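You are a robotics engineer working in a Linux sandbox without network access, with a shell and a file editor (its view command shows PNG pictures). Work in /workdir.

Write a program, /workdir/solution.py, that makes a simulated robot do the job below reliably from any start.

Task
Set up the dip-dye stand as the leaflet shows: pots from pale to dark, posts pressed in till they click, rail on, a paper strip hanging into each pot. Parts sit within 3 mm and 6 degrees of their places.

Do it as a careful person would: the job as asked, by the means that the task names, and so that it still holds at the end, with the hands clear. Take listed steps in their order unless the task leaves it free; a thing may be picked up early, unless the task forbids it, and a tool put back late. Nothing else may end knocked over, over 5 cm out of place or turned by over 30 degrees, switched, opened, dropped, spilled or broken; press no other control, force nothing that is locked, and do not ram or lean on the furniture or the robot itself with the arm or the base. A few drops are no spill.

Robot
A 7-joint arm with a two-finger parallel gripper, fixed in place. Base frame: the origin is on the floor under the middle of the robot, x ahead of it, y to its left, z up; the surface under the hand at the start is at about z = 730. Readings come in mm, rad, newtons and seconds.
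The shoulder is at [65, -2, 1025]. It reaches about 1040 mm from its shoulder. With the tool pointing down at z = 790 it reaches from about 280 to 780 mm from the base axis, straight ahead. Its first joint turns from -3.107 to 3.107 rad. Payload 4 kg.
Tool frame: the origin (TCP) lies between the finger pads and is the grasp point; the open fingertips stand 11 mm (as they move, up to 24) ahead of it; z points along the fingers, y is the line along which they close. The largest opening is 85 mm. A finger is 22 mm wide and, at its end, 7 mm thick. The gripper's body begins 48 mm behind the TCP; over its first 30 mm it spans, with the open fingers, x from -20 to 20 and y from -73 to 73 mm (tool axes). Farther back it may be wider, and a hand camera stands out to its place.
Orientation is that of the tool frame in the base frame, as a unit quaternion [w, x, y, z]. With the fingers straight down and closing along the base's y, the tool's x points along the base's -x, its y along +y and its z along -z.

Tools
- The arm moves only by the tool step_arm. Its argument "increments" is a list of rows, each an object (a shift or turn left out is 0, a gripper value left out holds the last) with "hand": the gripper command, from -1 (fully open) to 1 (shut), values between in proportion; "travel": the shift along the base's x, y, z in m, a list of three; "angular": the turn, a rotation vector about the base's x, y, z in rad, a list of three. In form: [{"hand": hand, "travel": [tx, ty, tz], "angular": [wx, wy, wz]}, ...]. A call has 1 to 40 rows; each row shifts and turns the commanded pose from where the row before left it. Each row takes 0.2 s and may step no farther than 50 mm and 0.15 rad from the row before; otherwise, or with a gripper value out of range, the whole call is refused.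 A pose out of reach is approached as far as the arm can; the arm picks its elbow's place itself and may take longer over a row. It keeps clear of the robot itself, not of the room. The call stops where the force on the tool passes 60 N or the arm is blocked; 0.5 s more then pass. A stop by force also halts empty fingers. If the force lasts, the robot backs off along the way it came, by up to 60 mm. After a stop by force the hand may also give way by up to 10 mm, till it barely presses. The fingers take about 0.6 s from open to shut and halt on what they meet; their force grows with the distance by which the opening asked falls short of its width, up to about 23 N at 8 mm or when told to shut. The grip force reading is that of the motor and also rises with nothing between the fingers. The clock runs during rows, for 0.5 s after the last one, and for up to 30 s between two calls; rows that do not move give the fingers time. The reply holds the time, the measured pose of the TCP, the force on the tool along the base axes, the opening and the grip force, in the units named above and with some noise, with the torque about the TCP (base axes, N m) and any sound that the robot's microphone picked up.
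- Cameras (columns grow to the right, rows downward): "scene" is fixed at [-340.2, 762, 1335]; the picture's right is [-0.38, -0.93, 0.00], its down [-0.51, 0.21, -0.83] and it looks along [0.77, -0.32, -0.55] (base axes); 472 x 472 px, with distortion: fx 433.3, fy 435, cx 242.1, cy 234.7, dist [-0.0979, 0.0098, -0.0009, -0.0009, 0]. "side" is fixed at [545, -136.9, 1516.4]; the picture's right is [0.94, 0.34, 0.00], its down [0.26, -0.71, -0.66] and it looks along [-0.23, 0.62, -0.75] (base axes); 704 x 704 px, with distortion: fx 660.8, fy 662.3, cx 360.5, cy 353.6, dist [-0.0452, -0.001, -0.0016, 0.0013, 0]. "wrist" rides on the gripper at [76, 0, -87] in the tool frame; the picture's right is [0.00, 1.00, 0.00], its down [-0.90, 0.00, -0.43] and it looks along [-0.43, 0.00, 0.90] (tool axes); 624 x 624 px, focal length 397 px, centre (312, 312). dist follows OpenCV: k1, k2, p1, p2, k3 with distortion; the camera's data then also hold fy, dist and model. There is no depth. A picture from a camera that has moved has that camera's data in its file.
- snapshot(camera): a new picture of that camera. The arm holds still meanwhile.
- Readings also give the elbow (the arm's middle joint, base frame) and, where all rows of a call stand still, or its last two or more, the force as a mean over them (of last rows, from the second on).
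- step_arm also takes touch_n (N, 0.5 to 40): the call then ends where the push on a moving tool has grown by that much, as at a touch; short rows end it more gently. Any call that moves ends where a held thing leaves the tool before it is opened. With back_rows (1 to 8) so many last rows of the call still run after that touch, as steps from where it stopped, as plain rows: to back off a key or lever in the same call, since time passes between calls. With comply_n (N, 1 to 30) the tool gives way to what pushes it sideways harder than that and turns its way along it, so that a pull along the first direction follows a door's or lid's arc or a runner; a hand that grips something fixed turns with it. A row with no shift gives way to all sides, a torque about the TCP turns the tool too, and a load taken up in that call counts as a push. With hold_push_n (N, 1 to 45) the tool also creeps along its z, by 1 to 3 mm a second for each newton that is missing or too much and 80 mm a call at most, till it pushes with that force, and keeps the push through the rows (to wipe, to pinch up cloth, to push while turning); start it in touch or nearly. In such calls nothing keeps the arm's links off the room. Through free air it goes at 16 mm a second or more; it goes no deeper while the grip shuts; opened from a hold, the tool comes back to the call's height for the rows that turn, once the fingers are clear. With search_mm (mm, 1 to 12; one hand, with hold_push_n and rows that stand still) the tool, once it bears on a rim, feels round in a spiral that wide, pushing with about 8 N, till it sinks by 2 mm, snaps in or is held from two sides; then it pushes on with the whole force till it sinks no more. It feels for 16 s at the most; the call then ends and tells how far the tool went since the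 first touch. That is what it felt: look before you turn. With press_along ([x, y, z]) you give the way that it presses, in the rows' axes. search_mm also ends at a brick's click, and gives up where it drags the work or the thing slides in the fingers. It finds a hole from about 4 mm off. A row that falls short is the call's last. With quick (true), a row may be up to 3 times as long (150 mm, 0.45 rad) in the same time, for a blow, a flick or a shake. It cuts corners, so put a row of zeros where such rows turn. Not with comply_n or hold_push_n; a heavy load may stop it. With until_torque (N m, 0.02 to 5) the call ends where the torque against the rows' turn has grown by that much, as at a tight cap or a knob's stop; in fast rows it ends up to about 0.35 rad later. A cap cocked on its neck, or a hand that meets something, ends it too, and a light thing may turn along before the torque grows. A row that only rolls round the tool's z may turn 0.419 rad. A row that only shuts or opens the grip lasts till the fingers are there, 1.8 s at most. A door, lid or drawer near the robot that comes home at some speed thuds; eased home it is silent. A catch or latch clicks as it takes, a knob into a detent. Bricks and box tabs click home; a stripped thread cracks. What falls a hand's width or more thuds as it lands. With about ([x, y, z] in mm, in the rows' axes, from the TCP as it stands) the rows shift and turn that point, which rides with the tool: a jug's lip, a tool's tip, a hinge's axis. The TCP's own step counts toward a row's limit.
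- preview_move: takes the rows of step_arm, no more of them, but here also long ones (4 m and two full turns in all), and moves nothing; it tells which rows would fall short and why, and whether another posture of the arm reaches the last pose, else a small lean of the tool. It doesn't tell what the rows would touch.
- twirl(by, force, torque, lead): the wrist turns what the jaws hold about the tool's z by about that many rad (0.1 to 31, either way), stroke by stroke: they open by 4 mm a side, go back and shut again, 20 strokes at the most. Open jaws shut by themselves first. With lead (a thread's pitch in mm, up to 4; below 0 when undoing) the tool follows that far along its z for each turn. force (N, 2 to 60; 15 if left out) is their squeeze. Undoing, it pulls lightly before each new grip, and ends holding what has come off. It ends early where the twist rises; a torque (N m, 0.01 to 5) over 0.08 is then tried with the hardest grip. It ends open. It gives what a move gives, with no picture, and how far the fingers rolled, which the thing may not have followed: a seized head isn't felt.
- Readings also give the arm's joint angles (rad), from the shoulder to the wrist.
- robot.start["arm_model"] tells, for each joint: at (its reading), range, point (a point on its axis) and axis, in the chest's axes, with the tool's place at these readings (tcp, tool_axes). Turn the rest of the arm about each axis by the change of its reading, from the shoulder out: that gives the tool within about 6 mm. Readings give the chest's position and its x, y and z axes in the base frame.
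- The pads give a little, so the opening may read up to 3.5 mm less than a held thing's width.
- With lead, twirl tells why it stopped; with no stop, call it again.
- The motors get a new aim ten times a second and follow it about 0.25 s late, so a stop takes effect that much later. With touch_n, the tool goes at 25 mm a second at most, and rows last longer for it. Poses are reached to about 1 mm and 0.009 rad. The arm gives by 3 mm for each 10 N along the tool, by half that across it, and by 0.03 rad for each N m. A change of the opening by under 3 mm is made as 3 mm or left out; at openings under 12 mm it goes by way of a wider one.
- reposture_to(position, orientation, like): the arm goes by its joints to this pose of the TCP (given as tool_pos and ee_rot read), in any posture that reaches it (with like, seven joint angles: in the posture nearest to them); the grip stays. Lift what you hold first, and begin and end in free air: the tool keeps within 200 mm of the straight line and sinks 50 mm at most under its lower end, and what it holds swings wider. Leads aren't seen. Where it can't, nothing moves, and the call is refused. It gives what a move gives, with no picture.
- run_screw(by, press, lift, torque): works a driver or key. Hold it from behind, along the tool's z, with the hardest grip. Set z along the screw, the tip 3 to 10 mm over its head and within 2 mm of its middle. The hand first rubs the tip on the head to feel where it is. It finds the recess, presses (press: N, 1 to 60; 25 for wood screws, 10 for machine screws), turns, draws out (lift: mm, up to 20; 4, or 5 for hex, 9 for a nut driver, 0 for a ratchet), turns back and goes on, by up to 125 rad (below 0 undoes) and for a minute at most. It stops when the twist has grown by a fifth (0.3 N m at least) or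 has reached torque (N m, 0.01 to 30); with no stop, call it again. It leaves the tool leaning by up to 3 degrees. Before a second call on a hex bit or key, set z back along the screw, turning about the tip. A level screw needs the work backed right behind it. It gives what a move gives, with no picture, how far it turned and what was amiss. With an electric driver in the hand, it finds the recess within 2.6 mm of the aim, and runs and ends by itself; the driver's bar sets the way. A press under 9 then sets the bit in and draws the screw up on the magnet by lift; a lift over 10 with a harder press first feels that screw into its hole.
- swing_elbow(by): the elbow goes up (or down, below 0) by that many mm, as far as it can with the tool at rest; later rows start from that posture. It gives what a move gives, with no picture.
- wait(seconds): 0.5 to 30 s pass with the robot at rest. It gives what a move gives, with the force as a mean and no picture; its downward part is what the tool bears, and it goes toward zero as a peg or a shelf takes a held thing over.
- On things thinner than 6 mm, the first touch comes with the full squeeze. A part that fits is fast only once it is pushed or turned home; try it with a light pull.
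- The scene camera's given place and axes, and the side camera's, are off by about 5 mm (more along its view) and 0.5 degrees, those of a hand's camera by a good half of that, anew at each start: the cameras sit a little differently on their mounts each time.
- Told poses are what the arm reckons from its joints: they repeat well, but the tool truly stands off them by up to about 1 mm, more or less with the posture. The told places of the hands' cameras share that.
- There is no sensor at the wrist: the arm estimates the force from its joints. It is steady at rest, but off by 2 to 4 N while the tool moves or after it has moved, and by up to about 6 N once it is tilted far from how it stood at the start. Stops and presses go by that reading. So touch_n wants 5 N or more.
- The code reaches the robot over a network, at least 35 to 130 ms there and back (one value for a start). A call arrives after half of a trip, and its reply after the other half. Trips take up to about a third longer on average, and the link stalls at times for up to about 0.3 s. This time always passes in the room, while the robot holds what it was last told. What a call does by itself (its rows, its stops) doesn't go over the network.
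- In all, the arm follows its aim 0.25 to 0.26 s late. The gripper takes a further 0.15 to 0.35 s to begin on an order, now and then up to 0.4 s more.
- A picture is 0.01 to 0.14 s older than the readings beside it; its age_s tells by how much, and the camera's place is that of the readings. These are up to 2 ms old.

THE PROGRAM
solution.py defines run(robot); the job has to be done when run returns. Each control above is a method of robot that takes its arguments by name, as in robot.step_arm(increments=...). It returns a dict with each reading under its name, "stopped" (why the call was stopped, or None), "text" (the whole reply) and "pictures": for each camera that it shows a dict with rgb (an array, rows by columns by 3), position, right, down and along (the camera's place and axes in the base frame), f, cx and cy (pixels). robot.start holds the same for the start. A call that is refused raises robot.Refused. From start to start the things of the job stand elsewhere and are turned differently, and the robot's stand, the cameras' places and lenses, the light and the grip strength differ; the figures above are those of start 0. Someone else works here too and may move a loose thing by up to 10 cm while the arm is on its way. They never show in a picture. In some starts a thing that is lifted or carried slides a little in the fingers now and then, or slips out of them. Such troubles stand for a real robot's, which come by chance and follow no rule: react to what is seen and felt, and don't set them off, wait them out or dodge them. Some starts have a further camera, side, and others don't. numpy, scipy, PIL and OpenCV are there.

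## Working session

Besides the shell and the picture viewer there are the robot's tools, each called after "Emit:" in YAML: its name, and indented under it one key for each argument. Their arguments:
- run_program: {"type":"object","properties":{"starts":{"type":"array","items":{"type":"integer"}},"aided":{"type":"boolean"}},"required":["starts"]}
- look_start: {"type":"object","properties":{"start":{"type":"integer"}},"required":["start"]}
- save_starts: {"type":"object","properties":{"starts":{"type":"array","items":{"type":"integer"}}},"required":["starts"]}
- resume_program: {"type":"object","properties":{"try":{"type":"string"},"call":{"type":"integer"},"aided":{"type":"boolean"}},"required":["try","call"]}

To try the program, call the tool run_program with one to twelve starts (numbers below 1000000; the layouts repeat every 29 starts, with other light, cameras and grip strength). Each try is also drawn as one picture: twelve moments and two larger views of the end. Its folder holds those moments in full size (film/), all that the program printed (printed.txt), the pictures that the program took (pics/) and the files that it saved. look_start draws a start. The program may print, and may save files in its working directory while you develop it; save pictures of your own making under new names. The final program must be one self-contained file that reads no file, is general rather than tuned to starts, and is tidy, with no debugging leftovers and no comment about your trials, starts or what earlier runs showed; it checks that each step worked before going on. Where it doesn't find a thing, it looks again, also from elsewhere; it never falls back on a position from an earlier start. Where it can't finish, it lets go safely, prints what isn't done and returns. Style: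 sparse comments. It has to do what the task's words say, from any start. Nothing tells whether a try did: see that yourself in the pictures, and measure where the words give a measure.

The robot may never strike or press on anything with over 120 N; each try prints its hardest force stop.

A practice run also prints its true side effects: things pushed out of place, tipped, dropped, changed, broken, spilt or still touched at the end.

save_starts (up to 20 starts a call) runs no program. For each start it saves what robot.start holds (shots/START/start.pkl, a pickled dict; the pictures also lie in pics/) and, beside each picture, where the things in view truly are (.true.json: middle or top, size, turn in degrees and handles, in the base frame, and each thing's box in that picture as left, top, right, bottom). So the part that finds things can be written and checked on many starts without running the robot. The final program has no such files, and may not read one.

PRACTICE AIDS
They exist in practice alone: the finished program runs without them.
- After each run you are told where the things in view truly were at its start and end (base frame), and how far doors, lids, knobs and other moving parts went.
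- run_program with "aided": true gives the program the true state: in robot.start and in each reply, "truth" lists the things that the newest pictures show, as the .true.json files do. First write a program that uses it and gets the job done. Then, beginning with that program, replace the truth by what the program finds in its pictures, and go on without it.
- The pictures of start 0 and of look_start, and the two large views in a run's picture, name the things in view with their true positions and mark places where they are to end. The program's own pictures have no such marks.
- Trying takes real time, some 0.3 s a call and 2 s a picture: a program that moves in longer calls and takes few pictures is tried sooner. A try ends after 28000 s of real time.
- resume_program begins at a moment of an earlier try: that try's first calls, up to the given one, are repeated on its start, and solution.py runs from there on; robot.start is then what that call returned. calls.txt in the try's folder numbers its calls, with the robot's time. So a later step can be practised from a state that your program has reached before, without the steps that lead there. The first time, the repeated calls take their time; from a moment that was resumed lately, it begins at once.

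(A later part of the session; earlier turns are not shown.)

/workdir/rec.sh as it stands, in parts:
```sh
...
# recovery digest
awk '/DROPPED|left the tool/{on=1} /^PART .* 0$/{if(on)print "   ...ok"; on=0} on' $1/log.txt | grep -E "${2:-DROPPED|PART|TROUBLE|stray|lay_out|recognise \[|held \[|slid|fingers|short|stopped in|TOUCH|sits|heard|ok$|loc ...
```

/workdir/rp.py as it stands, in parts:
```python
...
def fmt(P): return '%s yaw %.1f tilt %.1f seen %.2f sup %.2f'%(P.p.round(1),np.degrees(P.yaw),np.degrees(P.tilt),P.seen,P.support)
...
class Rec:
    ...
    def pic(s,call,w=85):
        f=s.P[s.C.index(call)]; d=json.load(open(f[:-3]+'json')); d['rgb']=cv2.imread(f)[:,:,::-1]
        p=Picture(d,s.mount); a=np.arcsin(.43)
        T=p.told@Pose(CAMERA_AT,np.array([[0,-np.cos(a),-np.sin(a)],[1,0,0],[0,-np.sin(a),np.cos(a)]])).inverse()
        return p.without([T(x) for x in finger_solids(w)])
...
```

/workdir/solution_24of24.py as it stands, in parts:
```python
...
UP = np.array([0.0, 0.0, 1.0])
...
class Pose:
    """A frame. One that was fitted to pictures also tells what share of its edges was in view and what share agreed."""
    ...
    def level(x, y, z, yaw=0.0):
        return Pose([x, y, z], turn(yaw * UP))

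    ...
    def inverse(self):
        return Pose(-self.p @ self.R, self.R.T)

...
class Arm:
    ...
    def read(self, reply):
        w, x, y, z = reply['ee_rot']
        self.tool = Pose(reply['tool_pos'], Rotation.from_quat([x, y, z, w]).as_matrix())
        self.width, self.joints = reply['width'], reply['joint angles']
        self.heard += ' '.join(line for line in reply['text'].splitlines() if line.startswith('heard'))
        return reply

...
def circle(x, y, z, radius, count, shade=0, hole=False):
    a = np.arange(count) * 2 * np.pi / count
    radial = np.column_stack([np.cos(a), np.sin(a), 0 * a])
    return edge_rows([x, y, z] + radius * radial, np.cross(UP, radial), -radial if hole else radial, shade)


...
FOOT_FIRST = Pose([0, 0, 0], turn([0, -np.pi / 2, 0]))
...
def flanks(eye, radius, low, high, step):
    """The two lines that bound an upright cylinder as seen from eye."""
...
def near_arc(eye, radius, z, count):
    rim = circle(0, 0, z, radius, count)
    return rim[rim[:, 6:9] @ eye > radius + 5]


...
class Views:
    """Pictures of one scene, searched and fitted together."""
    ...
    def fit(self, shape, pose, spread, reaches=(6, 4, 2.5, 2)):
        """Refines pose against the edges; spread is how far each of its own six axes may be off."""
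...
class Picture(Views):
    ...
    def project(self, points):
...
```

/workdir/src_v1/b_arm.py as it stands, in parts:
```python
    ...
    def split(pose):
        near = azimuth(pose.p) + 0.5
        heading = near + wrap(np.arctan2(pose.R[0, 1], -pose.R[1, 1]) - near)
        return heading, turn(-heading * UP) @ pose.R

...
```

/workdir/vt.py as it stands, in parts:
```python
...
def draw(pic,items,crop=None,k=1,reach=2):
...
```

```bash
cd /workdir && cat src/a_head.py src/b_arm.py src/d_vision.py
```

```text
"""Sets up the dip-dye stand: pots, posts, rail and strips, in the leaflet's order. Units are mm, rad and N."""
import contextlib
import copy
import functools

import cv2
import numpy as np
from scipy import fft
from scipy.optimize import linear_sum_assignment
from scipy.spatial.transform import Rotation

UP = np.array([0.0, 0.0, 1.0])
TABLE = 730.0
BASE_TOP = TABLE + 26
PITCH = 56.0
POST_X = 162.0
CAMERA_AT = np.array([76.0, 0.0, -87.0])
CAMERA_AXIS = np.array([-0.43, 0.0, 0.903])
SHOULDER = np.array([60.0, 0.0, 1025.0])
HAND_LENGTH, ARM_LENGTH = 310.0, 712.0


class Trouble(Exception):
    """A step did not work."""


class Missing(Trouble):
    """A thing is nowhere to be seen."""


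def turn(vector):
    return Rotation.from_rotvec(vector).as_matrix()


def turn_of(matrix):
    return Rotation.from_matrix(matrix).as_rotvec()


def wrap(angle, period=2 * np.pi):
    return (angle + period / 2) % period - period / 2


def azimuth(point):
    return np.arctan2(point[1] - SHOULDER[1], point[0] - SHOULDER[0])


def attitude(heading, lean):
    """Tool axes with the camera towards heading and the fingers leaning that way."""
    c, s = np.cos(lean), np.sin(lean)
    return turn(heading * UP) @ np.array([[c, 0, s], [0, -1, 0], [s, 0, -c]])


class Pose:
    """A frame. One that was fitted to pictures also tells what share of its edges was in view and what share agreed."""
    seen = support = 0.0
    colour = way = None

    def __init__(self, p, R=None):
        self.p = np.array(p, float)
        self.R = np.eye(3) if R is None else R

    @staticmethod
    def level(x, y, z, yaw=0.0):
        return Pose([x, y, z], turn(yaw * UP))

    def __call__(self, points):
        return np.asarray(points, float) @ self.R.T + self.p

    def __matmul__(self, other):
        return Pose(self(other.p), self.R @ other.R)

    def inverse(self):
        return Pose(-self.p @ self.R, self.R.T)

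    def shifted(self, by):
        return Pose(self.p + by, self.R)

    def nudged(self, step):
        """Shifted by step[:3] and turned by step[3:], both in its own axes."""
        return Pose(self(step[:3]), self.R @ turn(step[3:6]))

    def lifted(self, by):
        return self.shifted(by * UP)

    def turned(self, by):
        return Pose(self.p, self.R @ turn(by * UP))

    def unrolled(self):
        return Pose(self.p, turn(self.yaw * UP) @ turn([0, -np.arcsin(self.R[2, 0]), 0]))

    def settled(self):
        """Without a tilt that is too small to be real."""
        return Pose.level(*self.p, self.yaw) if self.tilt < 0.04 else self

    def apart(self, other):
        return np.linalg.norm((self.p - other.p)[:2])

    @property
    def yaw(self):
        return np.arctan2(self.R[1, 0], self.R[0, 0])

    @property
    def tilt(self):
        return np.arccos(np.clip(self.R[2, 2], -1, 1))


# ---- The arm

def hand_for(opening):
    return float(np.clip(1 - opening / 42.5, -1, 1))


def strain(tool, margin=12):
    """How much nearer to the robot (below 0: farther from it) this pose of the tool would have to lie."""
    wrist = tool.p - HAND_LENGTH * tool.R[:, 2] - SHOULDER
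    out = np.hypot(wrist[0], wrist[1])
    nearest = np.interp(wrist[2], [-200, 100, 300, 420], [210, 260, 360, 380])
    return out - np.clip(out, nearest + margin, np.sqrt(ARM_LENGTH ** 2 - wrist[2] ** 2) - margin)


def effort(tool, lift=0.0):
    """0 if the arm reaches this pose in comfort and can lift from it, else more."""
    twist = abs(wrap(heading_of(tool) - azimuth(tool.p)))
    return max(abs(strain(tool)), abs(strain(tool.lifted(lift)))) + 10 * max(twist - 2.4, 0)


def within_reach(tool):
    way = turn(azimuth(tool.p - HAND_LENGTH * tool.R[:, 2]) * UP)[:, 0]
    return tool.shifted(-max(strain(tool, 0), 0) * way)


def heading_of(tool):
    return np.arctan2(tool.R[0, 1], -tool.R[1, 1])


def path(stops, step, wrist):
    """Eased poses through the stops, turning the way that keeps the wrist, now at this angle, off its end."""
    poses = []
    for start, goal in zip(stops, stops[1:]):
        wrist -= wrap(azimuth(goal.p) - azimuth(start.p))
        spins = wrap(heading_of(goal) - heading_of(start)) + 2 * np.pi * np.arange(-1, 2)
        spin = spins[np.argmin(np.abs(wrist + spins) + 0.05 * np.abs(spins))]
        wrist += spin
        rest = turn_of(turn(-spin * UP) @ goal.R @ start.R.T)
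        angle = abs(spin) + np.linalg.norm(rest)
        count = int(np.ceil(1.3 * max(np.linalg.norm(goal.p - start.p) / step, angle / (step * 0.003)))) or 1
        t = np.arange(1, count + 1) / count
        poses += [Pose(start.p + s * (goal.p - start.p), turn(s * spin * UP) @ turn(s * rest) @ start.R)
                  for s in t - 0.3 * np.sin(2 * np.pi * t) / (2 * np.pi)]
    return poses


class Arm:
    def __init__(self, robot):
        self.robot = robot
        self.heard, self.blocked = '', False
        self.read(robot.start)
        self.aim = self.tool

    def read(self, reply):
        w, x, y, z = reply['ee_rot']
        self.tool = Pose(reply['tool_pos'], Rotation.from_quat([x, y, z, w]).as_matrix())
        self.width, self.joints = reply['width'], reply['joint angles']
        self.heard += ' '.join(line for line in reply['text'].splitlines() if line.startswith('heard'))
        return reply

    def send(self, poses, opening=None, **options):
        """Runs one call and tells whether it ran to its end."""
        rows, last = [], self.aim
        for pose in poses:
            rows.append({'travel': ((pose.p - last.p) / 1000).tolist(), 'angular': turn_of(pose.R @ last.R.T).tolist()})
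            if opening is not None:
                rows[-1]['hand'] = hand_for(opening)
            last = pose
        reply = self.read(self.robot.step_arm(increments=rows, **options))
        self.blocked |= 'blocked' in str(reply['stopped'])
        astray = np.linalg.norm(self.tool.p - last.p) > 2.5 or np.linalg.norm(turn_of(self.tool.R @ last.R.T)) > 0.012
        self.aim = self.tool if reply['stopped'] or (astray and 'touch_n' not in options) else last
        log('  send', len(rows), options, opening, 'to', last.p.round(1), 'err', (self.tool.p - last.p).round(1), np.degrees(turn_of(self.tool.R @ last.R.T)).round(2), 'F', reply['ft_force'], 'w', self.width, 'q', np.round(reply['joint angles'], 1), 't', reply['clock'], extra(reply))  #DBG
        return not reply['stopped']

    def move(self, *goals, step=48.0, opening=None, **options):
        poses = path([self.aim, *goals], step, self.joints[6])
        return all(self.send(poses[i:i + 40], opening, **options) for i in range(0, len(poses), 40))

    def go(self, *goals, **options):
        for way in (goals, goals[-1:]):
            if not self.move(*way, **options):
                raise Trouble('the arm was stopped on its way')
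            if np.linalg.norm(self.tool.p - goals[-1].p) < 3:
                return
        if np.linalg.norm(self.tool.p - goals[-1].p) > 10:
            raise Trouble('the arm fell short')

    def travel(self, goal, level, **options):
        """Up to level, across, and down to goal."""
        ends = [end.lifted(level - end.p[2]) for end in (self.aim, goal) if end.p[2] < level - 2]
        self.go(*[within_reach(pose) for pose in ends + [goal]], **options)

    def approach(self, goal, step, spare=0.0):
        """Goes to goal by feel; a touch in the last spare millimetres is accepted."""
        if not self.move(goal, step=step, touch_n=8):
            if np.linalg.norm(self.tool.p - goal.p) > spare:
                raise Trouble('something is in the way')
            self.move(self.aim.lifted(2))

    def straighten(self):
        """Returns to an easy posture when the arm was blocked, is wound up or has its elbow to one side."""
        if self.blocked or self.joints[1] < 0 or abs(self.joints[2]) > 1.6 or abs(self.joints[4]) > 2.2:
            way = azimuth(self.aim.p)
            rest = Pose(SHOULDER + turn(way * UP) @ [430, 0, 50], attitude(way, 0))
            self.move(within_reach(self.aim.lifted(max(rest.p[2] - self.aim.p[2], 0))))
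            x, y, z, w = Rotation.from_matrix(rest.R).as_quat().tolist()
            joints = [float(way), 0.35, 0, 1.4, 0, 1.4, 0]
            with contextlib.suppress(self.robot.Refused):
                self.read(self.robot.reposture_to(position=rest.p.tolist(), orientation=[w, x, y, z], like=joints))
                self.aim, self.blocked = self.tool, False
            log('  reposture', self.tool.p, np.round(self.joints, 1))  #DBG
        elif abs(self.joints[2]) > 0.7:
            self.read(self.robot.swing_elbow(by=200))
            log('  swing', (self.tool.p - self.aim.p).round(1), np.round(self.joints, 1))  #DBG

    def sink(self, depth, force, gently=10.0):
        """Lowers the tool, the first stretch in short rows, and tells whether it touched something."""
        depths = [*np.arange(1.6, min(gently, depth), 1.6), *np.arange(gently + 2, depth, 4.0), depth]
        return not self.send([self.aim.lifted(-d) for d in depths], touch_n=force)

    def grope(self):
        """Feels round for the hole on whose rim the held part bears."""
        self.send([self.aim] * 3, hold_push_n=10, search_mm=2.5, press_along=[0, 0, -1])

    def steer(self, goal, point):
        """One step that brings a point of the tool to its height at goal, and most of the way over to it."""
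        miss = (goal(point) - self.tool(point)) * [0.7, 0.7, 1]
        R = turn(0.6 * turn_of(goal.R @ self.tool.R.T)) @ self.aim.R
        self.send([Pose(self.aim(point) + miss - R @ point, R)])

    def fingers(self, opening):
        self.read(self.robot.step_arm(increments=[{'hand': hand_for(opening)}]))
        log('  fingers', opening, 'w', self.width, self.tool.p)  #DBG


# ---- Seeing

class Views:
    """Pictures of one scene, searched and fitted together."""

    def __init__(self, pictures):
        self.pictures = pictures

    def search(self, edges, centre, radius, yaws=(0.0,), cell=2.0, count=1):
        """The level poses within radius of centre at which the picture best shows these edges."""
        size = int(np.linalg.norm(edges[:, :2], axis=1).max() / cell) + 2
        n = fft.next_fast_len(2 * (int(radius / cell) + size) + 1)
        offsets = (np.arange(n) - n // 2) * cell
        xs, ys = centre[0] + offsets, centre[1] + offsets
        layers = np.round(edges[:, 2] / 4) * 4
        fields = {z: fft.fft2(np.mean([picture.edge_field(xs, ys, centre[2] + edges[layers == z, 2].mean())
                                       for picture in self.pictures], axis=0)) for z in set(layers)}
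        best, best_yaw = np.zeros((n, n)), np.zeros((n, n))
        for yaw in yaws:
            spin, total = turn(yaw * UP), 0
            for z, field in fields.items():
                part = edges[layers == z]
                cells = np.round(part[:, :3] @ spin.T / cell).astype(int) % n
                outs = part[:, 6:9] @ spin.T
                stamp = np.zeros((n, n), np.complex64)
                np.add.at(stamp, (cells[:, 1], cells[:, 0]), (outs[:, 0] + 1j * outs[:, 1]) ** 2)
                total = total + field * fft.fft2(stamp).conj()
            score = fft.ifft2(total).real / len(edges)
            best_yaw[score > best] = yaw
            best = np.maximum(best, score)
        best[np.hypot(offsets[None], offsets[:, None]) > radius] = 0
        found = []
        for _ in range(count):
            i, j = np.unravel_index(best.argmax(), best.shape)
            if best[i, j] < 0.1:
                break
            found.append((best[i, j], Pose.level(xs[j], ys[i], centre[2], best_yaw[i, j])))
            best[np.hypot(xs[None] - xs[j], ys[:, None] - ys[i]) < 20] = 0
        return found

    def fit(self, shape, pose, spread, reaches=(6, 4, 2.5, 2)):
        """Refines pose against the edges; spread is how far each of its own six axes may be off."""
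        step, stiffness = np.zeros(6), np.diag(1 / np.square(spread))
        for reach in reaches:
            now = pose.nudged(step)
            edges = [shape(now.inverse()(picture.camera.p)) if callable(shape) else shape for picture in self.pictures]
            measured = [picture.measure(own, now, reach) for picture, own in zip(self.pictures, edges)]
            points, misfit, slope = map(np.concatenate, zip(*measured))
            ok = np.isfinite(misfit)
            rows = levers(points[ok], slope[ok], now)
            change = robust_solve(rows, misfit[ok], reach, stiffness, step)
            step = step + change
        result = pose.nudged(step)
        close = np.abs(misfit[ok] - rows @ change) < np.hypot(0.8, 0.35 * np.linalg.norm(slope[ok], axis=1))
        result.seen = len(misfit) / sum(map(len, edges))
        result.support = close.sum() / max(len(misfit), 12)
        return result

    def best(self, edges, poses):
        points = np.array([pose(edges[:, :3]) for pose in poses])
        tangents = np.array([edges[:, 3:6] @ pose.R.T for pose in poses])
        return poses[np.argmax(sum(picture.agreement(points, tangents) for picture in self.pictures))]

    def strays(self, thing, centre):
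        """Poses of the thing in space: what looks like it in one picture, at the depth and slope that suit all."""
        middle = np.array([thing.middle, 0, 0])
        edges = thing.outline - np.r_[middle, np.zeros(7)]
        for picture in self.pictures:
            eye = picture.camera.p
            for _, flat in picture.search(edges, centre, 170, thing.yaws, count=6):
                ray = flat.p - eye
                side = np.cross(ray, flat.R[:, 0])
                slopes = [turn(slope * side / np.linalg.norm(side)) @ flat.R for slope in thing.slopes]
                middles = [flat.p + ray * dz / ray[2] for dz in range(-24, 40, 4)]
                pose = self.best(edges, [Pose(p, R) for p in middles for R in slopes])
                if thing.middle:
                    pose = self.best(edges, [pose.turned(flip).shifted(shift * pose.R[:, 0])
                                             for flip in (0, np.pi) for shift in range(-24, 25, 2)])
                yield self.fit(thing.edges, (pose @ Pose(-middle)).unrolled(), thing.freedom)

    def locate(self, edges, centre, radius):
        """The pose of a large thing on the table near centre, or None."""
        for _, guess in self.search(edges, [*centre[:2], TABLE], radius, np.radians(np.arange(0, 360, 3)), 3.0, 3):
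            pose = self.fit(edges, guess, spread(4, 0.5, 0.05, 2))
            log('   locate', round(_, 2), fmt(pose))  #DBG
            if pose.support > 0.55:
                return pose
        return None


class Picture(Views):
    def __init__(self, data, mount=(0,) * 6, hidden=()):
        axes = np.column_stack([data['right'], data['down'], data['along']])
        self.told = Pose(data['position'], Rotation.from_matrix(axes).as_matrix())
        self.camera = self.told.nudged(np.array(mount, float))
        self.focal = np.array([data['f'], data.get('fy', data['f'])])
        self.centre = np.array([data['cx'], data['cy']]) - 0.5
        self.lens = data.get('dist', np.zeros(5))
        self.rgb = cv2.GaussianBlur(np.asarray(data['rgb'], np.float32), (0, 0), 0.7)
        self.clear = np.zeros(self.rgb.shape[:2], np.uint8)
        self.clear[4:-4, 4:-4] = 1
        self.clear = self.without(hidden).clear

    @property
    def pictures(self):
        return [self]

    def without(self, solids):
        """A copy in which what lies behind these convex solids is masked."""
        other = copy.copy(self)
        other.clear = self.clear.copy()
        vars(other).pop('field', None)
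        for solid in solids:
            cv2.fillConvexPoly(other.clear, cv2.convexHull(self.project(solid).round().astype(np.int32)), 0)
        return other

    def project(self, points):
        local = self.camera.inverse()(points)
        flat = np.clip(local[..., :2] / np.maximum(local[..., 2:], 1.0), -4, 4)
        if np.any(self.lens):
            k1, k2, p1, p2, k3 = self.lens
            x, y = flat[..., 0], flat[..., 1]
            r2 = np.minimum(x * x + y * y, 1.0)
            gain = 1 + r2 * (k1 + r2 * (k2 + r2 * k3))
            flat = np.stack([x * gain + 2 * p1 * x * y + p2 * (r2 + 2 * x * x),
                             y * gain + p1 * (r2 + 2 * y * y) + 2 * p2 * x * y], -1)
        return flat * self.focal + self.centre

    def sample(self, pixels):
        """Colours at a 2D array of pixels, and which of them are in plain view."""
        pixels = pixels.astype(np.float32)
        return (cv2.remap(self.rgb, pixels, None, cv2.INTER_LINEAR, borderMode=cv2.BORDER_REPLICATE),
                cv2.remap(self.clear, pixels, None, cv2.INTER_NEAREST) > 0)

    def colour(self, points):
        rgb, seen = self.sample(self.project(points)[None])
        return np.median(rgb[seen], axis=0) + 1 if seen.mean() > 0.3 else None

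    def shows(self, points):
        return self.sample(self.project(points)[None])[1].mean()

    def edge_field(self, xs, ys, z):
        """The edges as they would lie on a level plane."""
        fine = [np.repeat(v, 2) + np.tile([-0.25, 0.25], len(v)) * (v[1] - v[0]) for v in (xs, ys)]
        grid = np.stack(np.broadcast_arrays(fine[0][None], fine[1][:, None], z), -1)
        rgb, seen = self.sample(self.project(grid))
        return edge_directions(rgb, seen, 1.0, (len(xs), len(ys)))

    def field(self):
        directions = edge_directions(self.rgb, self.clear, 1.5, self.clear.shape[::-1])
        return np.dstack([directions.real, directions.imag])

    def agreement(self, points, tangents):
        """For each row of points, how well the picture's edges run along the tangents there."""
        pixels = self.project(points)
        along = (self.project(points + tangents) - pixels) @ [1, 1j]
        found = cv2.remap(self.field, pixels.astype(np.float32), None, cv2.INTER_LINEAR) @ [1, 1j]
        return -(found * np.exp(-2j * np.angle(along))).real.mean(1)

    def measure(self, edges, pose, reach):
        """For each edge in view: its point, its misfit in pixels (nan if unseen) and that misfit's slope in space."""
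        points = pose(edges[:, :3])
        pixels = self.project(points)
        normal = (self.project(points + 0.1 * edges[:, 3:6] @ pose.R.T) - pixels)[:, ::-1] * [1, -1]
        normal /= np.linalg.norm(normal, axis=1, keepdims=True) + 1e-12
        outward = self.project(points + 0.1 * edges[:, 6:9] @ pose.R.T) - pixels
        normal *= np.where((normal * outward).sum(1) < 0, -1, 1)[:, None]
        ticks = np.arange(-reach - 1.5, reach + 1.6, 0.5)
        rgb, seen = self.sample(pixels[:, None] + ticks[:, None] * normal[:, None])
        middle = len(ticks) // 2
        keep = seen[:, middle - 3:middle + 4].all(1)
        change = (rgb[:, 3:] - rgb[:, :-3]) / (np.sqrt(rgb[:, 3:] + rgb[:, :-3] + 20) / 16)
        strength = np.linalg.norm(change, axis=2) * (edges[:, 9:] * change.sum(2) <= 0) * seen[:, 3:] * seen[:, :-3]
        left, peak, right = strength[:, :-2], strength[:, 1:-1], strength[:, 2:]
        at = ticks[1:-4] + 0.75
        worth = ((peak > left) & (peak >= right) & (peak > 7)) * np.sqrt(peak) * np.exp(-0.5 * (at / reach) ** 2)
        pick = np.arange(len(edges)), worth.argmax(1)
        bend = np.minimum(left[pick] - 2 * peak[pick] + right[pick], -1e-6)
        misfit = np.where(worth[pick] > 0, at[pick[1]] + 0.25 * (left[pick] - right[pick]) / bend, np.nan)
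        local = self.camera.inverse()(points)
        slope = np.column_stack([normal, -(normal * local[:, :2]).sum(1) / local[:, 2]]) * self.focal[0] / local[:, 2:]
        return points[keep], misfit[keep], slope[keep] @ self.camera.R.T


def edge_directions(rgb, seen, blur, size):
    """A picture's edges as complex numbers of twice their direction."""
    tone = np.log(rgb + 25)
    gx, gy = cv2.Sobel(tone, -1, 1, 0), cv2.Sobel(tone, -1, 0, 1)
    tensor = np.dstack([(gx * gx - gy * gy).sum(2), 2 * (gx * gy).sum(2), (gx * gx + gy * gy).sum(2)])
    tensor *= cv2.erode(seen.astype(np.uint8), np.ones((3, 3)))[..., None]
    tensor = cv2.resize(cv2.GaussianBlur(tensor, (0, 0), blur), size, interpolation=cv2.INTER_AREA)
    return (tensor[..., 0] + 1j * tensor[..., 1]) / (tensor[..., 2] + 0.12)


def levers(points, slope, pose):
    local, slope = pose.inverse()(points), slope @ pose.R
    return np.hstack([slope, np.cross(local, slope)])


def robust_solve(rows, misfit, reach, stiffness, so_far):
    change = np.zeros(len(so_far))
    for scale in np.array([0.8, 0.5, 0.35, 0.25, 0.25, 0.25]) * reach:
        weighted = rows.T / (1 + ((misfit - rows @ change) / scale) ** 2) ** 2 / (1 + scale ** 2)
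        change = np.linalg.solve(weighted @ rows + stiffness, weighted @ misfit - stiffness @ so_far)
    return change


def spread(shift, height, tilt, yaw):
    return np.array([shift, shift, height, *np.radians([tilt, tilt, yaw])])


def calibrate(pictures, base):
    """The hand camera's error of mounting, the base's pose and the worst view's support, from views of the base."""
    sigma = np.r_[4, 4, 8, [0.01] * 3, spread(20, 0.3, 0.02, 5), [0.25] * 3 * len(pictures)]
    stiffness, state = np.diag(10 / sigma ** 2), np.zeros(len(sigma))
    for reach in (12, 8, 5, 3, 2, 2):
        rows, misfits, support = [], [], []
        for i, picture in enumerate(pictures):
            own = slice(12 + 3 * i, 15 + 3 * i)
            picture.camera = picture.told.nudged(state[:6])
            pose = base.nudged(state[6:12]).shifted(state[own])
            points, misfit, slope = picture.measure(BASE_EDGES, pose, reach)
            support.append((np.abs(misfit) < 1).sum() / max(len(misfit), 50))
            ok = np.isfinite(misfit)
            part = np.zeros((ok.sum(), len(state)))
            part[:, :6] = -levers(points[ok], slope[ok], picture.camera)
            part[:, 6:12] = levers(points[ok], slope[ok], pose)
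            part[:, own] = slope[ok]
            rows.append(part)
            misfits.append(misfit[ok])
        state += robust_solve(np.vstack(rows), np.concatenate(misfits), reach, stiffness, state)
    return state[:6], base.nudged(state[6:12]), min(support)
```

```bash
cd /workdir && cat src/dbg.py src/g_dbg.py rp.py cs.py ed.py meas.py; ls runs | tail -20; cat runs/028_start137/calls.txt | head -60; cat runs/028_start137/printed.txt; cat runs/028_start143/printed.txt
```

```text
import pickle, time, inspect
LOG = open('log.txt', 'w')
np.set_printoptions(suppress=True, linewidth=200, precision=2)
def log(*a): print(*a, file=LOG, flush=True)
KNOWN = ('clock', 'tool_pos', 'ee_rot', 'ft_force', 'wrist_torque', 'width', 'finger_force', 'joint angles', 'elbow', 'chest', 'joints allow')
def extra(reply):
    return ' | '.join(l for l in reply['text'].split('\n') if not l.startswith(KNOWN + ('mean force',))).replace('the force on the tool changed by as much as was asked', 'TOUCH').replace("; the commanded pose now lies on the row's line, as far along as the tool got", '')
COUNT = [0]
TRUTH = [[]]
SEEN = {}
def keep(name, reply, **more):
    COUNT[0] += 1
    r = {k: v for k, v in reply.items() if k != 'pictures'}
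    r['pictures'] = {k: {a: (cv2.imencode('.png', b, [cv2.IMWRITE_PNG_COMPRESSION, 1])[1] if a == 'rgb' else b) for a, b in v.items()} for k, v in reply['pictures'].items()}
    r.update(more)
    pickle.dump(r, open('s%03d_%s.pkl' % (COUNT[0], name), 'wb'))
    TRUTH[0] = [t for t in reply.get('truth', []) if 'yaw' in t]
    log('  PIC', COUNT[0], name)
    for t in TRUTH[0]:
        old = SEEN.setdefault(t['name'], [])
        if not any(np.linalg.norm(np.subtract(t['centre'], c)) < 4 for c in old):
            if len(old) >= {'paper strip': 5, 'rail post': 2}.get(t['name'], 1): log('   NEWPLACE', t['name'], t['centre'], t['yaw'], t['tilt'], 'was', old[-1])
            old.append(t['centre'])
def fmt(P): return '%s yaw %.2f tilt %.2f seen %.2f sup %.2f' % (P.p.round(1), np.degrees(P.yaw), np.degrees(P.tilt), getattr(P, 'seen', 0), getattr(P, 'support', 0))
def true_of(P, what):
    if not isinstance(what, str): what = {'Pot': 'pot', 'Post': 'post', 'Rail': 'slotted', 'Strip': 'paper'}[type(what).__name__]
    ts = [t for t in TRUTH[0] if what in t['name']]
    if not ts: return ''
    t = min(ts, key=lambda t: np.hypot(*(P.p[:2] - t['centre'][:2])))
    return 'TRUE %s %s yaw %s tilt %s' % (t['name'].split()[0], t['centre'], t['yaw'], t['tilt'])
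SKIP = 0
CURRENT = [None]


RNG = np.random.default_rng()
DROPS = {int(RNG.integers(5, 7)), int(RNG.integers(8, 13))}
_deliver = Job.deliver
def deliver(self, part):
    k = PARTS.index(part)
    if k in DROPS:
        DROPS.discard(k)
        arm = self.arm
        def cut(poses, opening=None, **o):
            del arm.send
            n = int(RNG.uniform() ** 1.5 * (len(poses) - 1))
            if n: arm.send(poses[:n])
            arm.send(poses[n:n + 3], part.opening + 5)
            arm.fingers(part.opening + 5)
            log('DROPPED', part.name, n, len(poses), self.base.inverse()(arm.tool.p).round())
            arm.width = 0
            raise Trouble('dropped')
        arm.send = cut
    return _deliver(self, part)
Job.deliver = deliver
import glob,json,sys,time
import numpy as np, cv2
for f in sorted(glob.glob('/workdir/src/[a-f]_*.py')): exec(open(f).read())
np.set_printoptions(suppress=True,linewidth=200,precision=2)
def log(*a): print(*a)
def fmt(P): return '%s yaw %.1f tilt %.1f seen %.2f sup %.2f'%(P.p.round(1),np.degrees(P.yaw),np.degrees(P.tilt),P.seen,P.support)
def true_of(*a): return ''
class Rec:
    def __init__(s,run):
        s.P=sorted(glob.glob(f'/workdir/runs/{run}/pics/*_wrist.png'))[1:]
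        C=[int(l.split()[0]) for l in open(f'/workdir/runs/{run}/calls.txt') if 'snapshot' in l]; s.C=C[len(C)-len(s.P):]
        s.mount=np.zeros(6)
        p=[s.pic(c) for c in s.C[:4]]
        cam=p[0].camera; c=cam.p+cam.R[:,2]*(BASE_TOP-cam.p[2])/cam.R[2,2]
        b=p[0].search(BASE_EDGES,c,220,np.radians(np.arange(0,360,2)),3.0)[0][1]
        s.mount,s.base,sup=calibrate(p,b)
    def pic(s,call,w=85):
        f=s.P[s.C.index(call)]; d=json.load(open(f[:-3]+'json')); d['rgb']=cv2.imread(f)[:,:,::-1]
        p=Picture(d,s.mount); a=np.arcsin(.43)
        T=p.told@Pose(CAMERA_AT,np.array([[0,-np.cos(a),-np.sin(a)],[1,0,0],[0,-np.sin(a),np.cos(a)]])).inverse()
        return p.without([T(x) for x in finger_solids(w)])
    def hunt(s,part,calls,centre,loose={},holder=None):
        j=Job.__new__(Job); j.base=s.base; j.holder=holder; j.placed=set(PARTS[:PARTS.index(part)]); j.loose=loose; j.tried=[]
        pics=iter([s.pic(c) for c in calls]); j.look_at=lambda *a: next(pics)
        return j.hunt(part,np.array(centre,float))
if __name__=='__main__':
    r=Rec('027_start135'); print(fmt(r.base))
    loose={Strip:[Pose([x,y,850]) for x,y in ((574,151),(600,184),(627,216))]}
    b=r.hunt(STRIPS[1],(193,195,197),(545,117,900),loose); print('BEST',fmt(b),b.way)
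    from vt import draw
    e=b.way.edges
    cv2.imwrite('pics/v1.png',np.hstack([draw(r.pic(c),[(e,b)],(b([50,0,0]),220),2) for c in (193,195,197)]))
# usage: cs.py cols size run:lo:hi ... ; contact sheet of a final build's wrist pictures by call number
import glob,cv2,sys,numpy as np
cols,sz=int(sys.argv[1]),int(sys.argv[2]); ims=[]
for a in sys.argv[3:]:
    r,lo,hi=a.split(':')
    P=sorted(glob.glob(f'runs/{r}/pics/*_wrist.png'))[1:]
    C=[int(l.split()[0]) for l in open(f'runs/{r}/calls.txt') if 'snapshot' in l]; C=C[len(C)-len(P):]
    for p,c in zip(P,C):
        if int(lo)<=c<=int(hi):
            im=cv2.resize(cv2.imread(p),(sz,sz),interpolation=cv2.INTER_AREA); cv2.putText(im,f'{r[9:]} {c}',(2,12),0,0.45,(0,255,255),1); ims.append(im)
while len(ims)%cols: ims.append(ims[0]*0)
cv2.imwrite('pics/v1.png',np.vstack([np.hstack(ims[i:i+cols]) for i in range(0,len(ims),cols)]))
def edit(path,*pairs):
    path='/workdir/src/'+path
    f=open(path).read()
    for a,b in pairs:
        if isinstance(a,tuple): i=f.index(a[0]); a=f[i:f.index(a[1],i)] if a[1] else f[i:]
        assert a in f,a
        f=f.replace(a,b)
    open(path,'w').write(f)
import sys, numpy as np
# line: start, base, 5 pots, rail, 5 strips, 2 posts (x y each)
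for l in sys.stdin.read().strip().split('\n'):
    v=list(map(float,l.split())); s=int(v[0]); P=np.array(v[1:]).reshape(-1,2)
    u=P[13]-P[12]; u/=np.linalg.norm(u)
    xs=np.r_[56*np.arange(-2,3),0,56*np.arange(-2,3),-162,162]
    e=np.linalg.norm(P[1:]-P[0]-xs[:,None]*u,axis=1)
    print(s,'pots %.1f rail %.1f strips %.1f posts %.1f'%(e[:5].max(),e[5],e[6:11].max(),e[11:].max()))
027_start128
027_start129
027_start130
027_start131
027_start132
027_start133
027_start134
027_start135
028_start136
028_start137
028_start138
028_start139
028_start140
028_start141
028_start142
028_start143
028_start144
028_start145
028_start146
028_start147
1 0.1 s snapshot
2 4.6 s swing_elbow
3 13.2 s step_arm
4 13.2 s snapshot
5 17.6 s step_arm
6 17.7 s snapshot
7 20.9 s step_arm
8 21.0 s snapshot
9 24.1 s step_arm
10 24.2 s snapshot
11 26.7 s swing_elbow
12 29.6 s step_arm
13 29.6 s snapshot
14 32.2 s step_arm
15 32.3 s snapshot
16 35.6 s step_arm
17 35.6 s snapshot
18 37.5 s step_arm
19 38.5 s step_arm
20 43.4 s step_arm
21 43.5 s snapshot
22 46.1 s step_arm
23 47.9 s step_arm
24 49.0 s step_arm
25 50.5 s step_arm
26 50.5 s snapshot
27 53.7 s step_arm
28 53.8 s snapshot
29 55.2 s step_arm
30 55.2 s snapshot
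31 56.8 s step_arm
32 56.9 s snapshot
33 59.5 s step_arm
34 59.5 s snapshot
35 62.1 s step_arm
36 62.1 s snapshot
37 64.7 s step_arm
38 64.7 s snapshot
39 68.6 s step_arm
40 68.7 s snapshot
41 72.1 s step_arm
42 72.2 s snapshot
43 74.9 s step_arm
44 75.0 s snapshot
45 78.1 s step_arm
46 78.1 s snapshot
47 80.8 s step_arm
48 80.9 s snapshot
49 85.2 s step_arm
50 85.3 s snapshot
51 88.1 s step_arm
52 88.1 s snapshot
53 89.3 s step_arm
54 92.3 s step_arm
55 92.4 s snapshot
56 95.6 s step_arm
57 95.7 s snapshot
58 97.8 s step_arm
59 97.8 s snapshot
60 99.2 s step_arm
Stopped: it was not found
Not done: the cream pot, the yellow pot, the orange pot, the red pot, the brown pot, the left post, the right post, the rail, strip 1, strip 2, strip 3, strip 4, strip 5
Stopped: it was not found
Not done: strip 5
```

```bash
cd /workdir && python cs.py 4 400 028_start137:17:38 && ls runs/028_start137 runs/028_start137/film
```

```text
runs/028_start137:
calls.txt
film
film.png
pics
printed.txt
solution.py

runs/028_start137/film:
00_0s.png
01_21s.png
02_38s.png
03_55s.png
04_75s.png
05_96s.png
06_118s.png
07_141s.png
08_171s.png
09_205s.png
10_250s.png
11_292s.png
```

View /workdir/pics/v1.png

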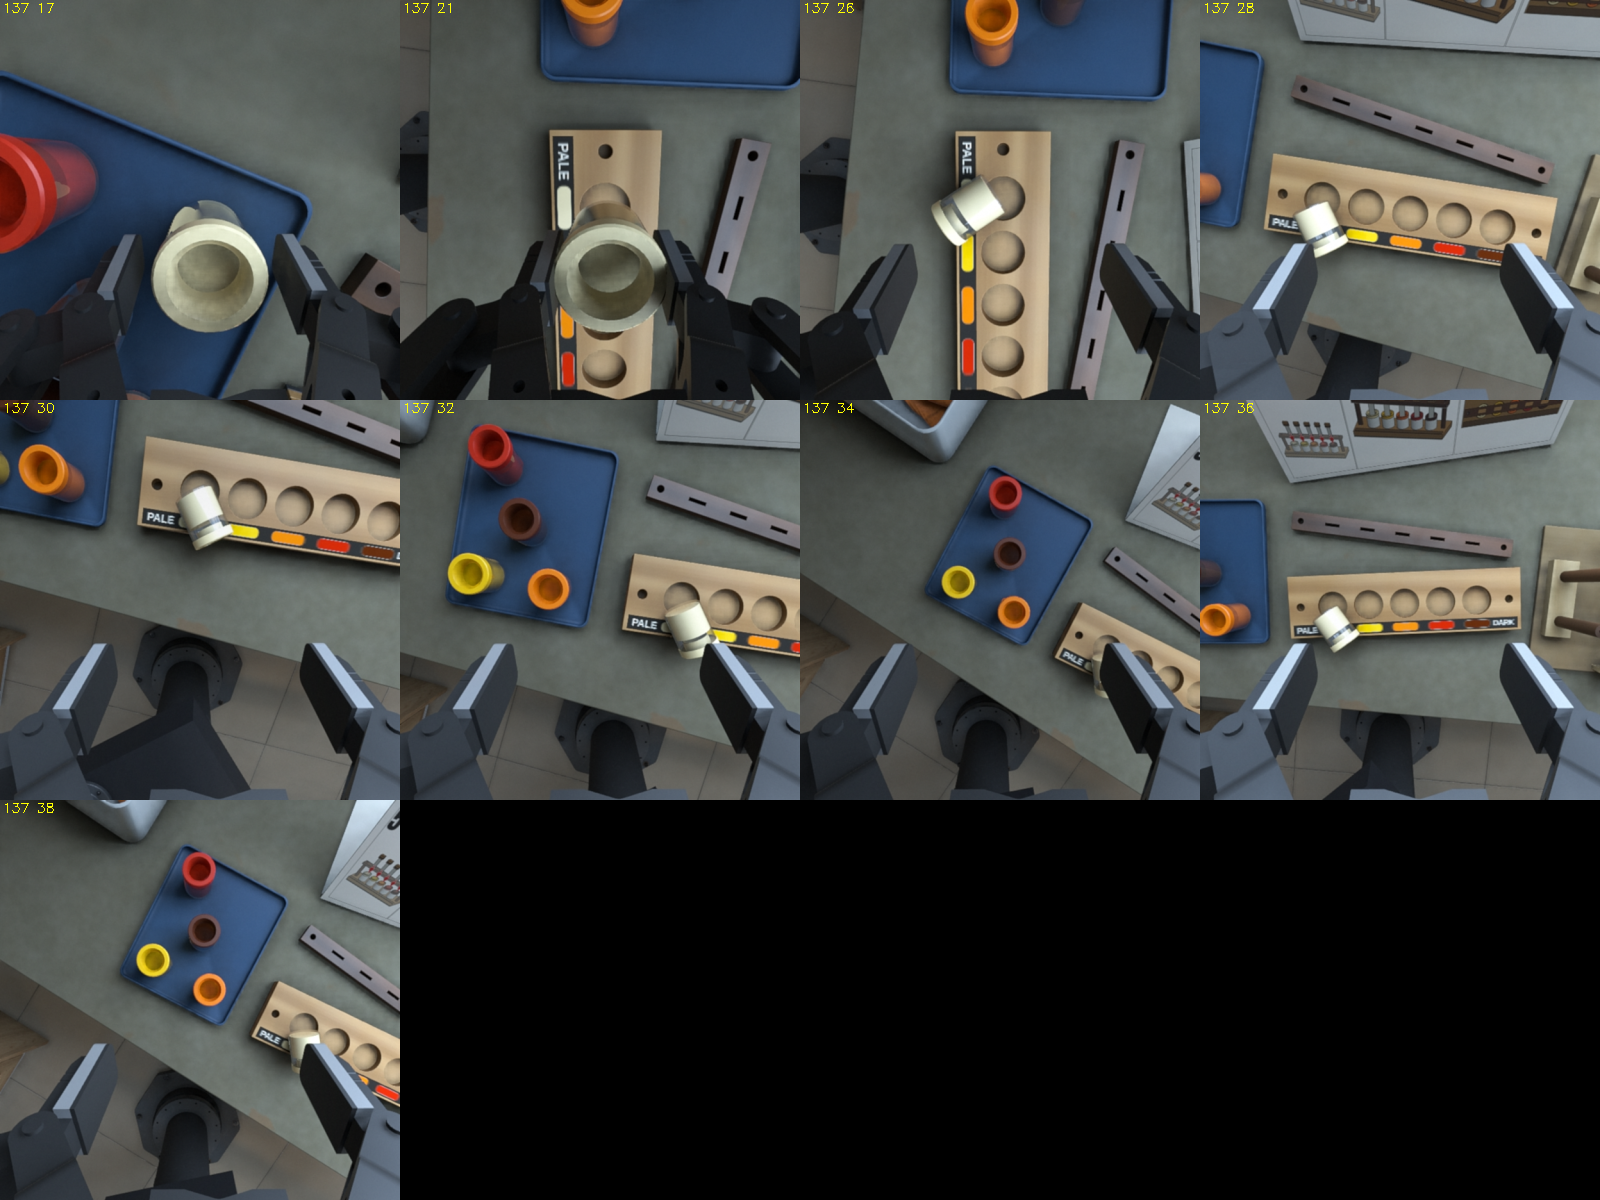

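```bash
cd /workdir && cat vt.py | head -40; cat > /tmp/a.py <<'E'
exec(open('/workdir/rp.py').read().split("if __name__")[0])
r=Rec('028_start137'); print(fmt(r.base))
ims=[]
for c in (26,28,30,32):
    p=r.pic(c); u=p.project(np.array([309,451,778.])).astype(int); im=cv2.imread(r.P[r.C.index(c)])
    ims.append(cv2.resize(im[u[1]-80:u[1]+80,u[0]-80:u[0]+80],None,fx=3,fy=3,interpolation=cv2.INTER_CUBIC))
a=np.hstack(ims[:3])
sc=cv2.imread('/workdir/runs/028_start137/film/11_292s.png'); print(sc.shape)
cv2.imwrite('/workdir/pics/v1.png',a)
E
python /tmp/a.py
```

```text
import sys,glob,time,os
from dev import load,shot,sheet,json
for f in sorted(glob.glob('/workdir/src/[acde]_*.py')): exec(open(f).read())
def log(*a): print(*a)
np.set_printoptions(suppress=True,linewidth=200,precision=2)
def tool_of(o):
    if 'tool' in o: return Pose(*o['tool']),o['width']
    if 'ee_rot' in o:
        w,x,y,z=o['ee_rot']; return Pose(o['tool_pos'],Rotation.from_quat([x,y,z,w]).as_matrix()),o['width']
    d=o['pictures']['wrist']; a=np.arcsin(.43)
    cam=Picture(d).told
    return cam@Pose(CAMERA_AT,np.array([[0,-np.cos(a),-np.sin(a)],[1,0,0],[0,-np.sin(a),np.cos(a)]])).inverse(),85
def wrist(o,mount=(0,)*6):
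    T,w=tool_of(o); p=Picture(o['pictures']['wrist'],mount,[T(s) for s in finger_solids(w)]); p.tool=T; return p
def get(run,n,mount=(0,)*6):
    o=shot(glob.glob(f'/workdir/runs/{run}*/s{n:03d}_*.pkl')[0]); p=wrist(o,o.get('mount',mount) if not np.any(mount) else mount); p.o=o; return p
def truth(o,name): return [t for t in o['truth'] if name in t['name'] and 'yaw' in t]
def draw(pic,items,crop=None,k=1,reach=2):
    im=np.clip(pic.rgb[:,:,::-1]*(0.6+0.4*pic.clear[...,None]),0,255).astype(np.uint8)
    x0=y0=0
    if crop is not None:
        c=pic.project(crop[0]); x0,y0=[int(np.clip(v-crop[1]/2,0,im.shape[0]-crop[1])) for v in c]; im=im[y0:y0+crop[1],x0:x0+crop[1]]
    im=cv2.resize(im,None,fx=k,fy=k,interpolation=cv2.INTER_CUBIC)
    for shape,pose in items:
        e=shape(pose.inverse()(pic.camera.p)) if callable(shape) else shape
        P,m,_=pic.measure(e,pose,reach)
        for q,r in zip(pic.project(P) if len(P) else [],m):
            cv2.circle(im,tuple((((q-[x0,y0]+.5)*k-.5)*16).astype(int)),16,(0,255,0) if abs(r)<.9 else (0,0,255),-1,cv2.LINE_AA,4)
    return im
def fmt(P): return '%s yaw %.2f tilt %.2f seen %.2f sup %.2f'%(P.p.round(1),np.degrees(P.yaw),np.degrees(P.tilt),getattr(P,'seen',0),getattr(P,'support',0))
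def state(p):
    o=p.o; B=Pose(*o['base']) if o.get('base') else None; H=p.tool@Pose(*o['hold']) if o.get('hold') else None
    return B,H
def raw(run,n):
    o=shot(glob.glob(f'/workdir/runs/{run}*/s{n:03d}_*.pkl')[0]); p=Picture(o['pictures']['wrist'],o['mount']); p.tool=Pose(*o['tool']); p.o=o; return p
def crop(p,pt,sz,k):
    c=p.project(pt); x0,y0=[int(np.clip(v-sz/2,0,624-sz)) for v in c]
    return cv2.resize(p.o['pictures']['wrist']['rgb'][y0:y0+sz,x0:x0+sz,::-1],None,fx=k,fy=k,interpolation=cv2.INTER_CUBIC)
[411. 413. 756.] yaw -37.5 tilt 0.0 seen 0.00 sup 0.00
(400, 640, 3)
```

View /workdir/pics/v1.png

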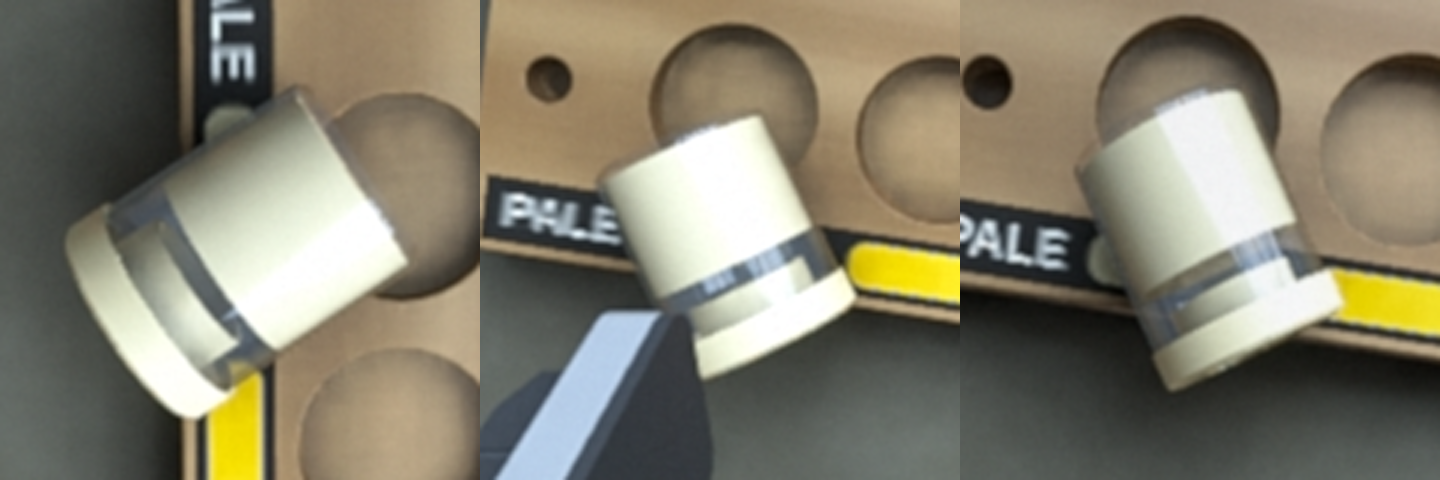

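```bash
cd /workdir && cat > /tmp/a.py <<'E'
exec(open('/workdir/rp.py').read().split("if __name__")[0])
from vt import draw
r=Rec('028_start137')
def mk(rc=23,hc=8,rd=21.5,zd=-22,zf=-55):
    def edges(eye):
        eye = FOOT_FIRST.inverse()(eye)
        e=[flanks(eye,rc,1-hc,-1,2),flanks(eye,rd,zf+1,zd-1,3),near_arc(eye,rc,-hc,40),near_arc(eye,rd,zd,40)]
        for radius,z,end in ((rc-.3,0,1),(rd,zf,-1)):
            rim = circle(0, 0, z, radius, 40)
            rim = rim[(rim[:, 6:9] @ eye > 0) != (end * (eye[2] - z) > 0)]
            rim[:, 6:9] += end * UP
            e.append(rim)
        e=np.vstack(e)
        return np.column_stack([FOOT_FIRST(e[:, i:i + 3]) for i in (0, 3, 6)] + [e[:, 9]])
    return edges
V=Views([r.pic(c) for c in (26,28,30,32)])
fr=np.r_[4,4,6,np.radians([.1,8,4])]
best=max([V.fit(mk(),Pose.level(309,451,778,y)@Pose([-28,0,0]),fr) for y in np.radians(range(0,360,10))],key=lambda f:f.support)
print(fmt(best))
P=dict(rc=23,hc=8,rd=21.5,zd=-22,zf=-55)
for it in range(2):
  for k in P:
    res=[]
    for d in np.arange(-3,3.1,.5):
        f=V.fit(mk(**{**P,k:P[k]+d}),best,fr,(3,2,2)); res.append((round(f.support,2),P[k]+d,f))
    s,P[k],best=max(res,key=lambda x:x[0]); print(k,[(a,b) for a,b,_ in res])
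print(P,fmt(best))
cv2.imwrite('/workdir/pics/v1.png',np.hstack([draw(p,[(mk(**P),best)],(best([28,0,0]),150),3) for p in V.pictures]))
E
python /tmp/a.py | sed 's/np.float64//g'
```

```text
[308.  423.7 776. ] yaw 86.6 tilt 0.3 seen 0.90 sup 0.62
rc [((0.56), (20.0)), ((0.58), (20.5)), ((0.56), (21.0)), ((0.6), (21.5)), ((0.62), (22.0)), ((0.63), (22.5)), ((0.63), (23.0)), ((0.61), (23.5)), ((0.57), (24.0)), ((0.57), (24.5)), ((0.57), (25.0)), ((0.55), (25.5)), ((0.54), (26.0))]
hc [((0.62), (5.0)), ((0.63), (5.5)), ((0.63), (6.0)), ((0.62), (6.5)), ((0.62), (7.0)), ((0.62), (7.5)), ((0.62), (8.0)), ((0.69), (8.5)), ((0.73), (9.0)), ((0.76), (9.5)), ((0.73), (10.0)), ((0.63), (10.5)), ((0.64), (11.0))]
rd [((0.51), (18.5)), ((0.53), (19.0)), ((0.66), (19.5)), ((0.72), (20.0)), ((0.73), (20.5)), ((0.73), (21.0)), ((0.76), (21.5)), ((0.65), (22.0)), ((0.66), (22.5)), ((0.6), (23.0)), ((0.58), (23.5)), ((0.56), (24.0)), ((0.51), (24.5))]
zd [((0.6), (-25.0)), ((0.63), (-24.5)), ((0.59), (-24.0)), ((0.6), (-23.5)), ((0.67), (-23.0)), ((0.73), (-22.5)), ((0.76), (-22.0)), ((0.71), (-21.5)), ((0.63), (-21.0)), ((0.6), (-20.5)), ((0.61), (-20.0)), ((0.62), (-19.5)), ((0.63), (-19.0))]
zf [((0.66), (-58.0)), ((0.66), (-57.5)), ((0.66), (-57.0)), ((0.73), (-56.5)), ((0.76), (-56.0)), ((0.76), (-55.5)), ((0.76), (-55.0)), ((0.71), (-54.5)), ((0.75), (-54.0)), ((0.81), (-53.5)), ((0.82), (-53.0)), ((0.81), (-52.5)), ((0.77), (-52.0))]
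rc [((0.68), (19.5)), ((0.71), (20.0)), ((0.75), (20.5)), ((0.76), (21.0)), ((0.81), (21.5)), ((0.83), (22.0)), ((0.82), (22.5)), ((0.8), (23.0)), ((0.77), (23.5)), ((0.76), (24.0)), ((0.74), (24.5)), ((0.72), (25.0)), ((0.69), (25.5))]
hc [((0.71), (6.5)), ((0.7), (7.0)), ((0.71), (7.5)), ((0.7), (8.0)), ((0.74), (8.5)), ((0.82), (9.0)), ((0.83), (9.5)), ((0.78), (10.0)), ((0.72), (10.5)), ((0.73), (11.0)), ((0.75), (11.5)), ((0.76), (12.0)), ((0.75), (12.5))]
rd [((0.62), (18.5)), ((0.66), (19.0)), ((0.75), (19.5)), ((0.82), (20.0)), ((0.77), (20.5)), ((0.82), (21.0)), ((0.82), (21.5)), ((0.75), (22.0)), ((0.67), (22.5)), ((0.61), (23.0)), ((0.59), (23.5)), ((0.57), (24.0)), ((0.54), (24.5))]
zd [((0.68), (-25.0)), ((0.67), (-24.5)), ((0.66), (-24.0)), ((0.66), (-23.5)), ((0.66), (-23.0)), ((0.78), (-22.5)), ((0.82), (-22.0)), ((0.83), (-21.5)), ((0.74), (-21.0)), ((0.67), (-20.5)), ((0.7), (-20.0)), ((0.69), (-19.5)), ((0.7), (-19.0))]
zf [((0.77), (-56.0)), ((0.75), (-55.5)), ((0.68), (-55.0)), ((0.68), (-54.5)), ((0.79), (-54.0)), ((0.81), (-53.5)), ((0.83), (-53.0)), ((0.79), (-52.5)), ((0.7), (-52.0)), ((0.65), (-51.5)), ((0.64), (-51.0)), ((0.66), (-50.5)), ((0.68), (-50.0))]
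{'rc': (22.0), 'hc': (9.5), 'rd': (20.0), 'zd': (-21.5), 'zf': (-53.0)} [308.8 423.6 779.2] yaw 86.2 tilt 1.7 seen 0.89 sup 0.83
```

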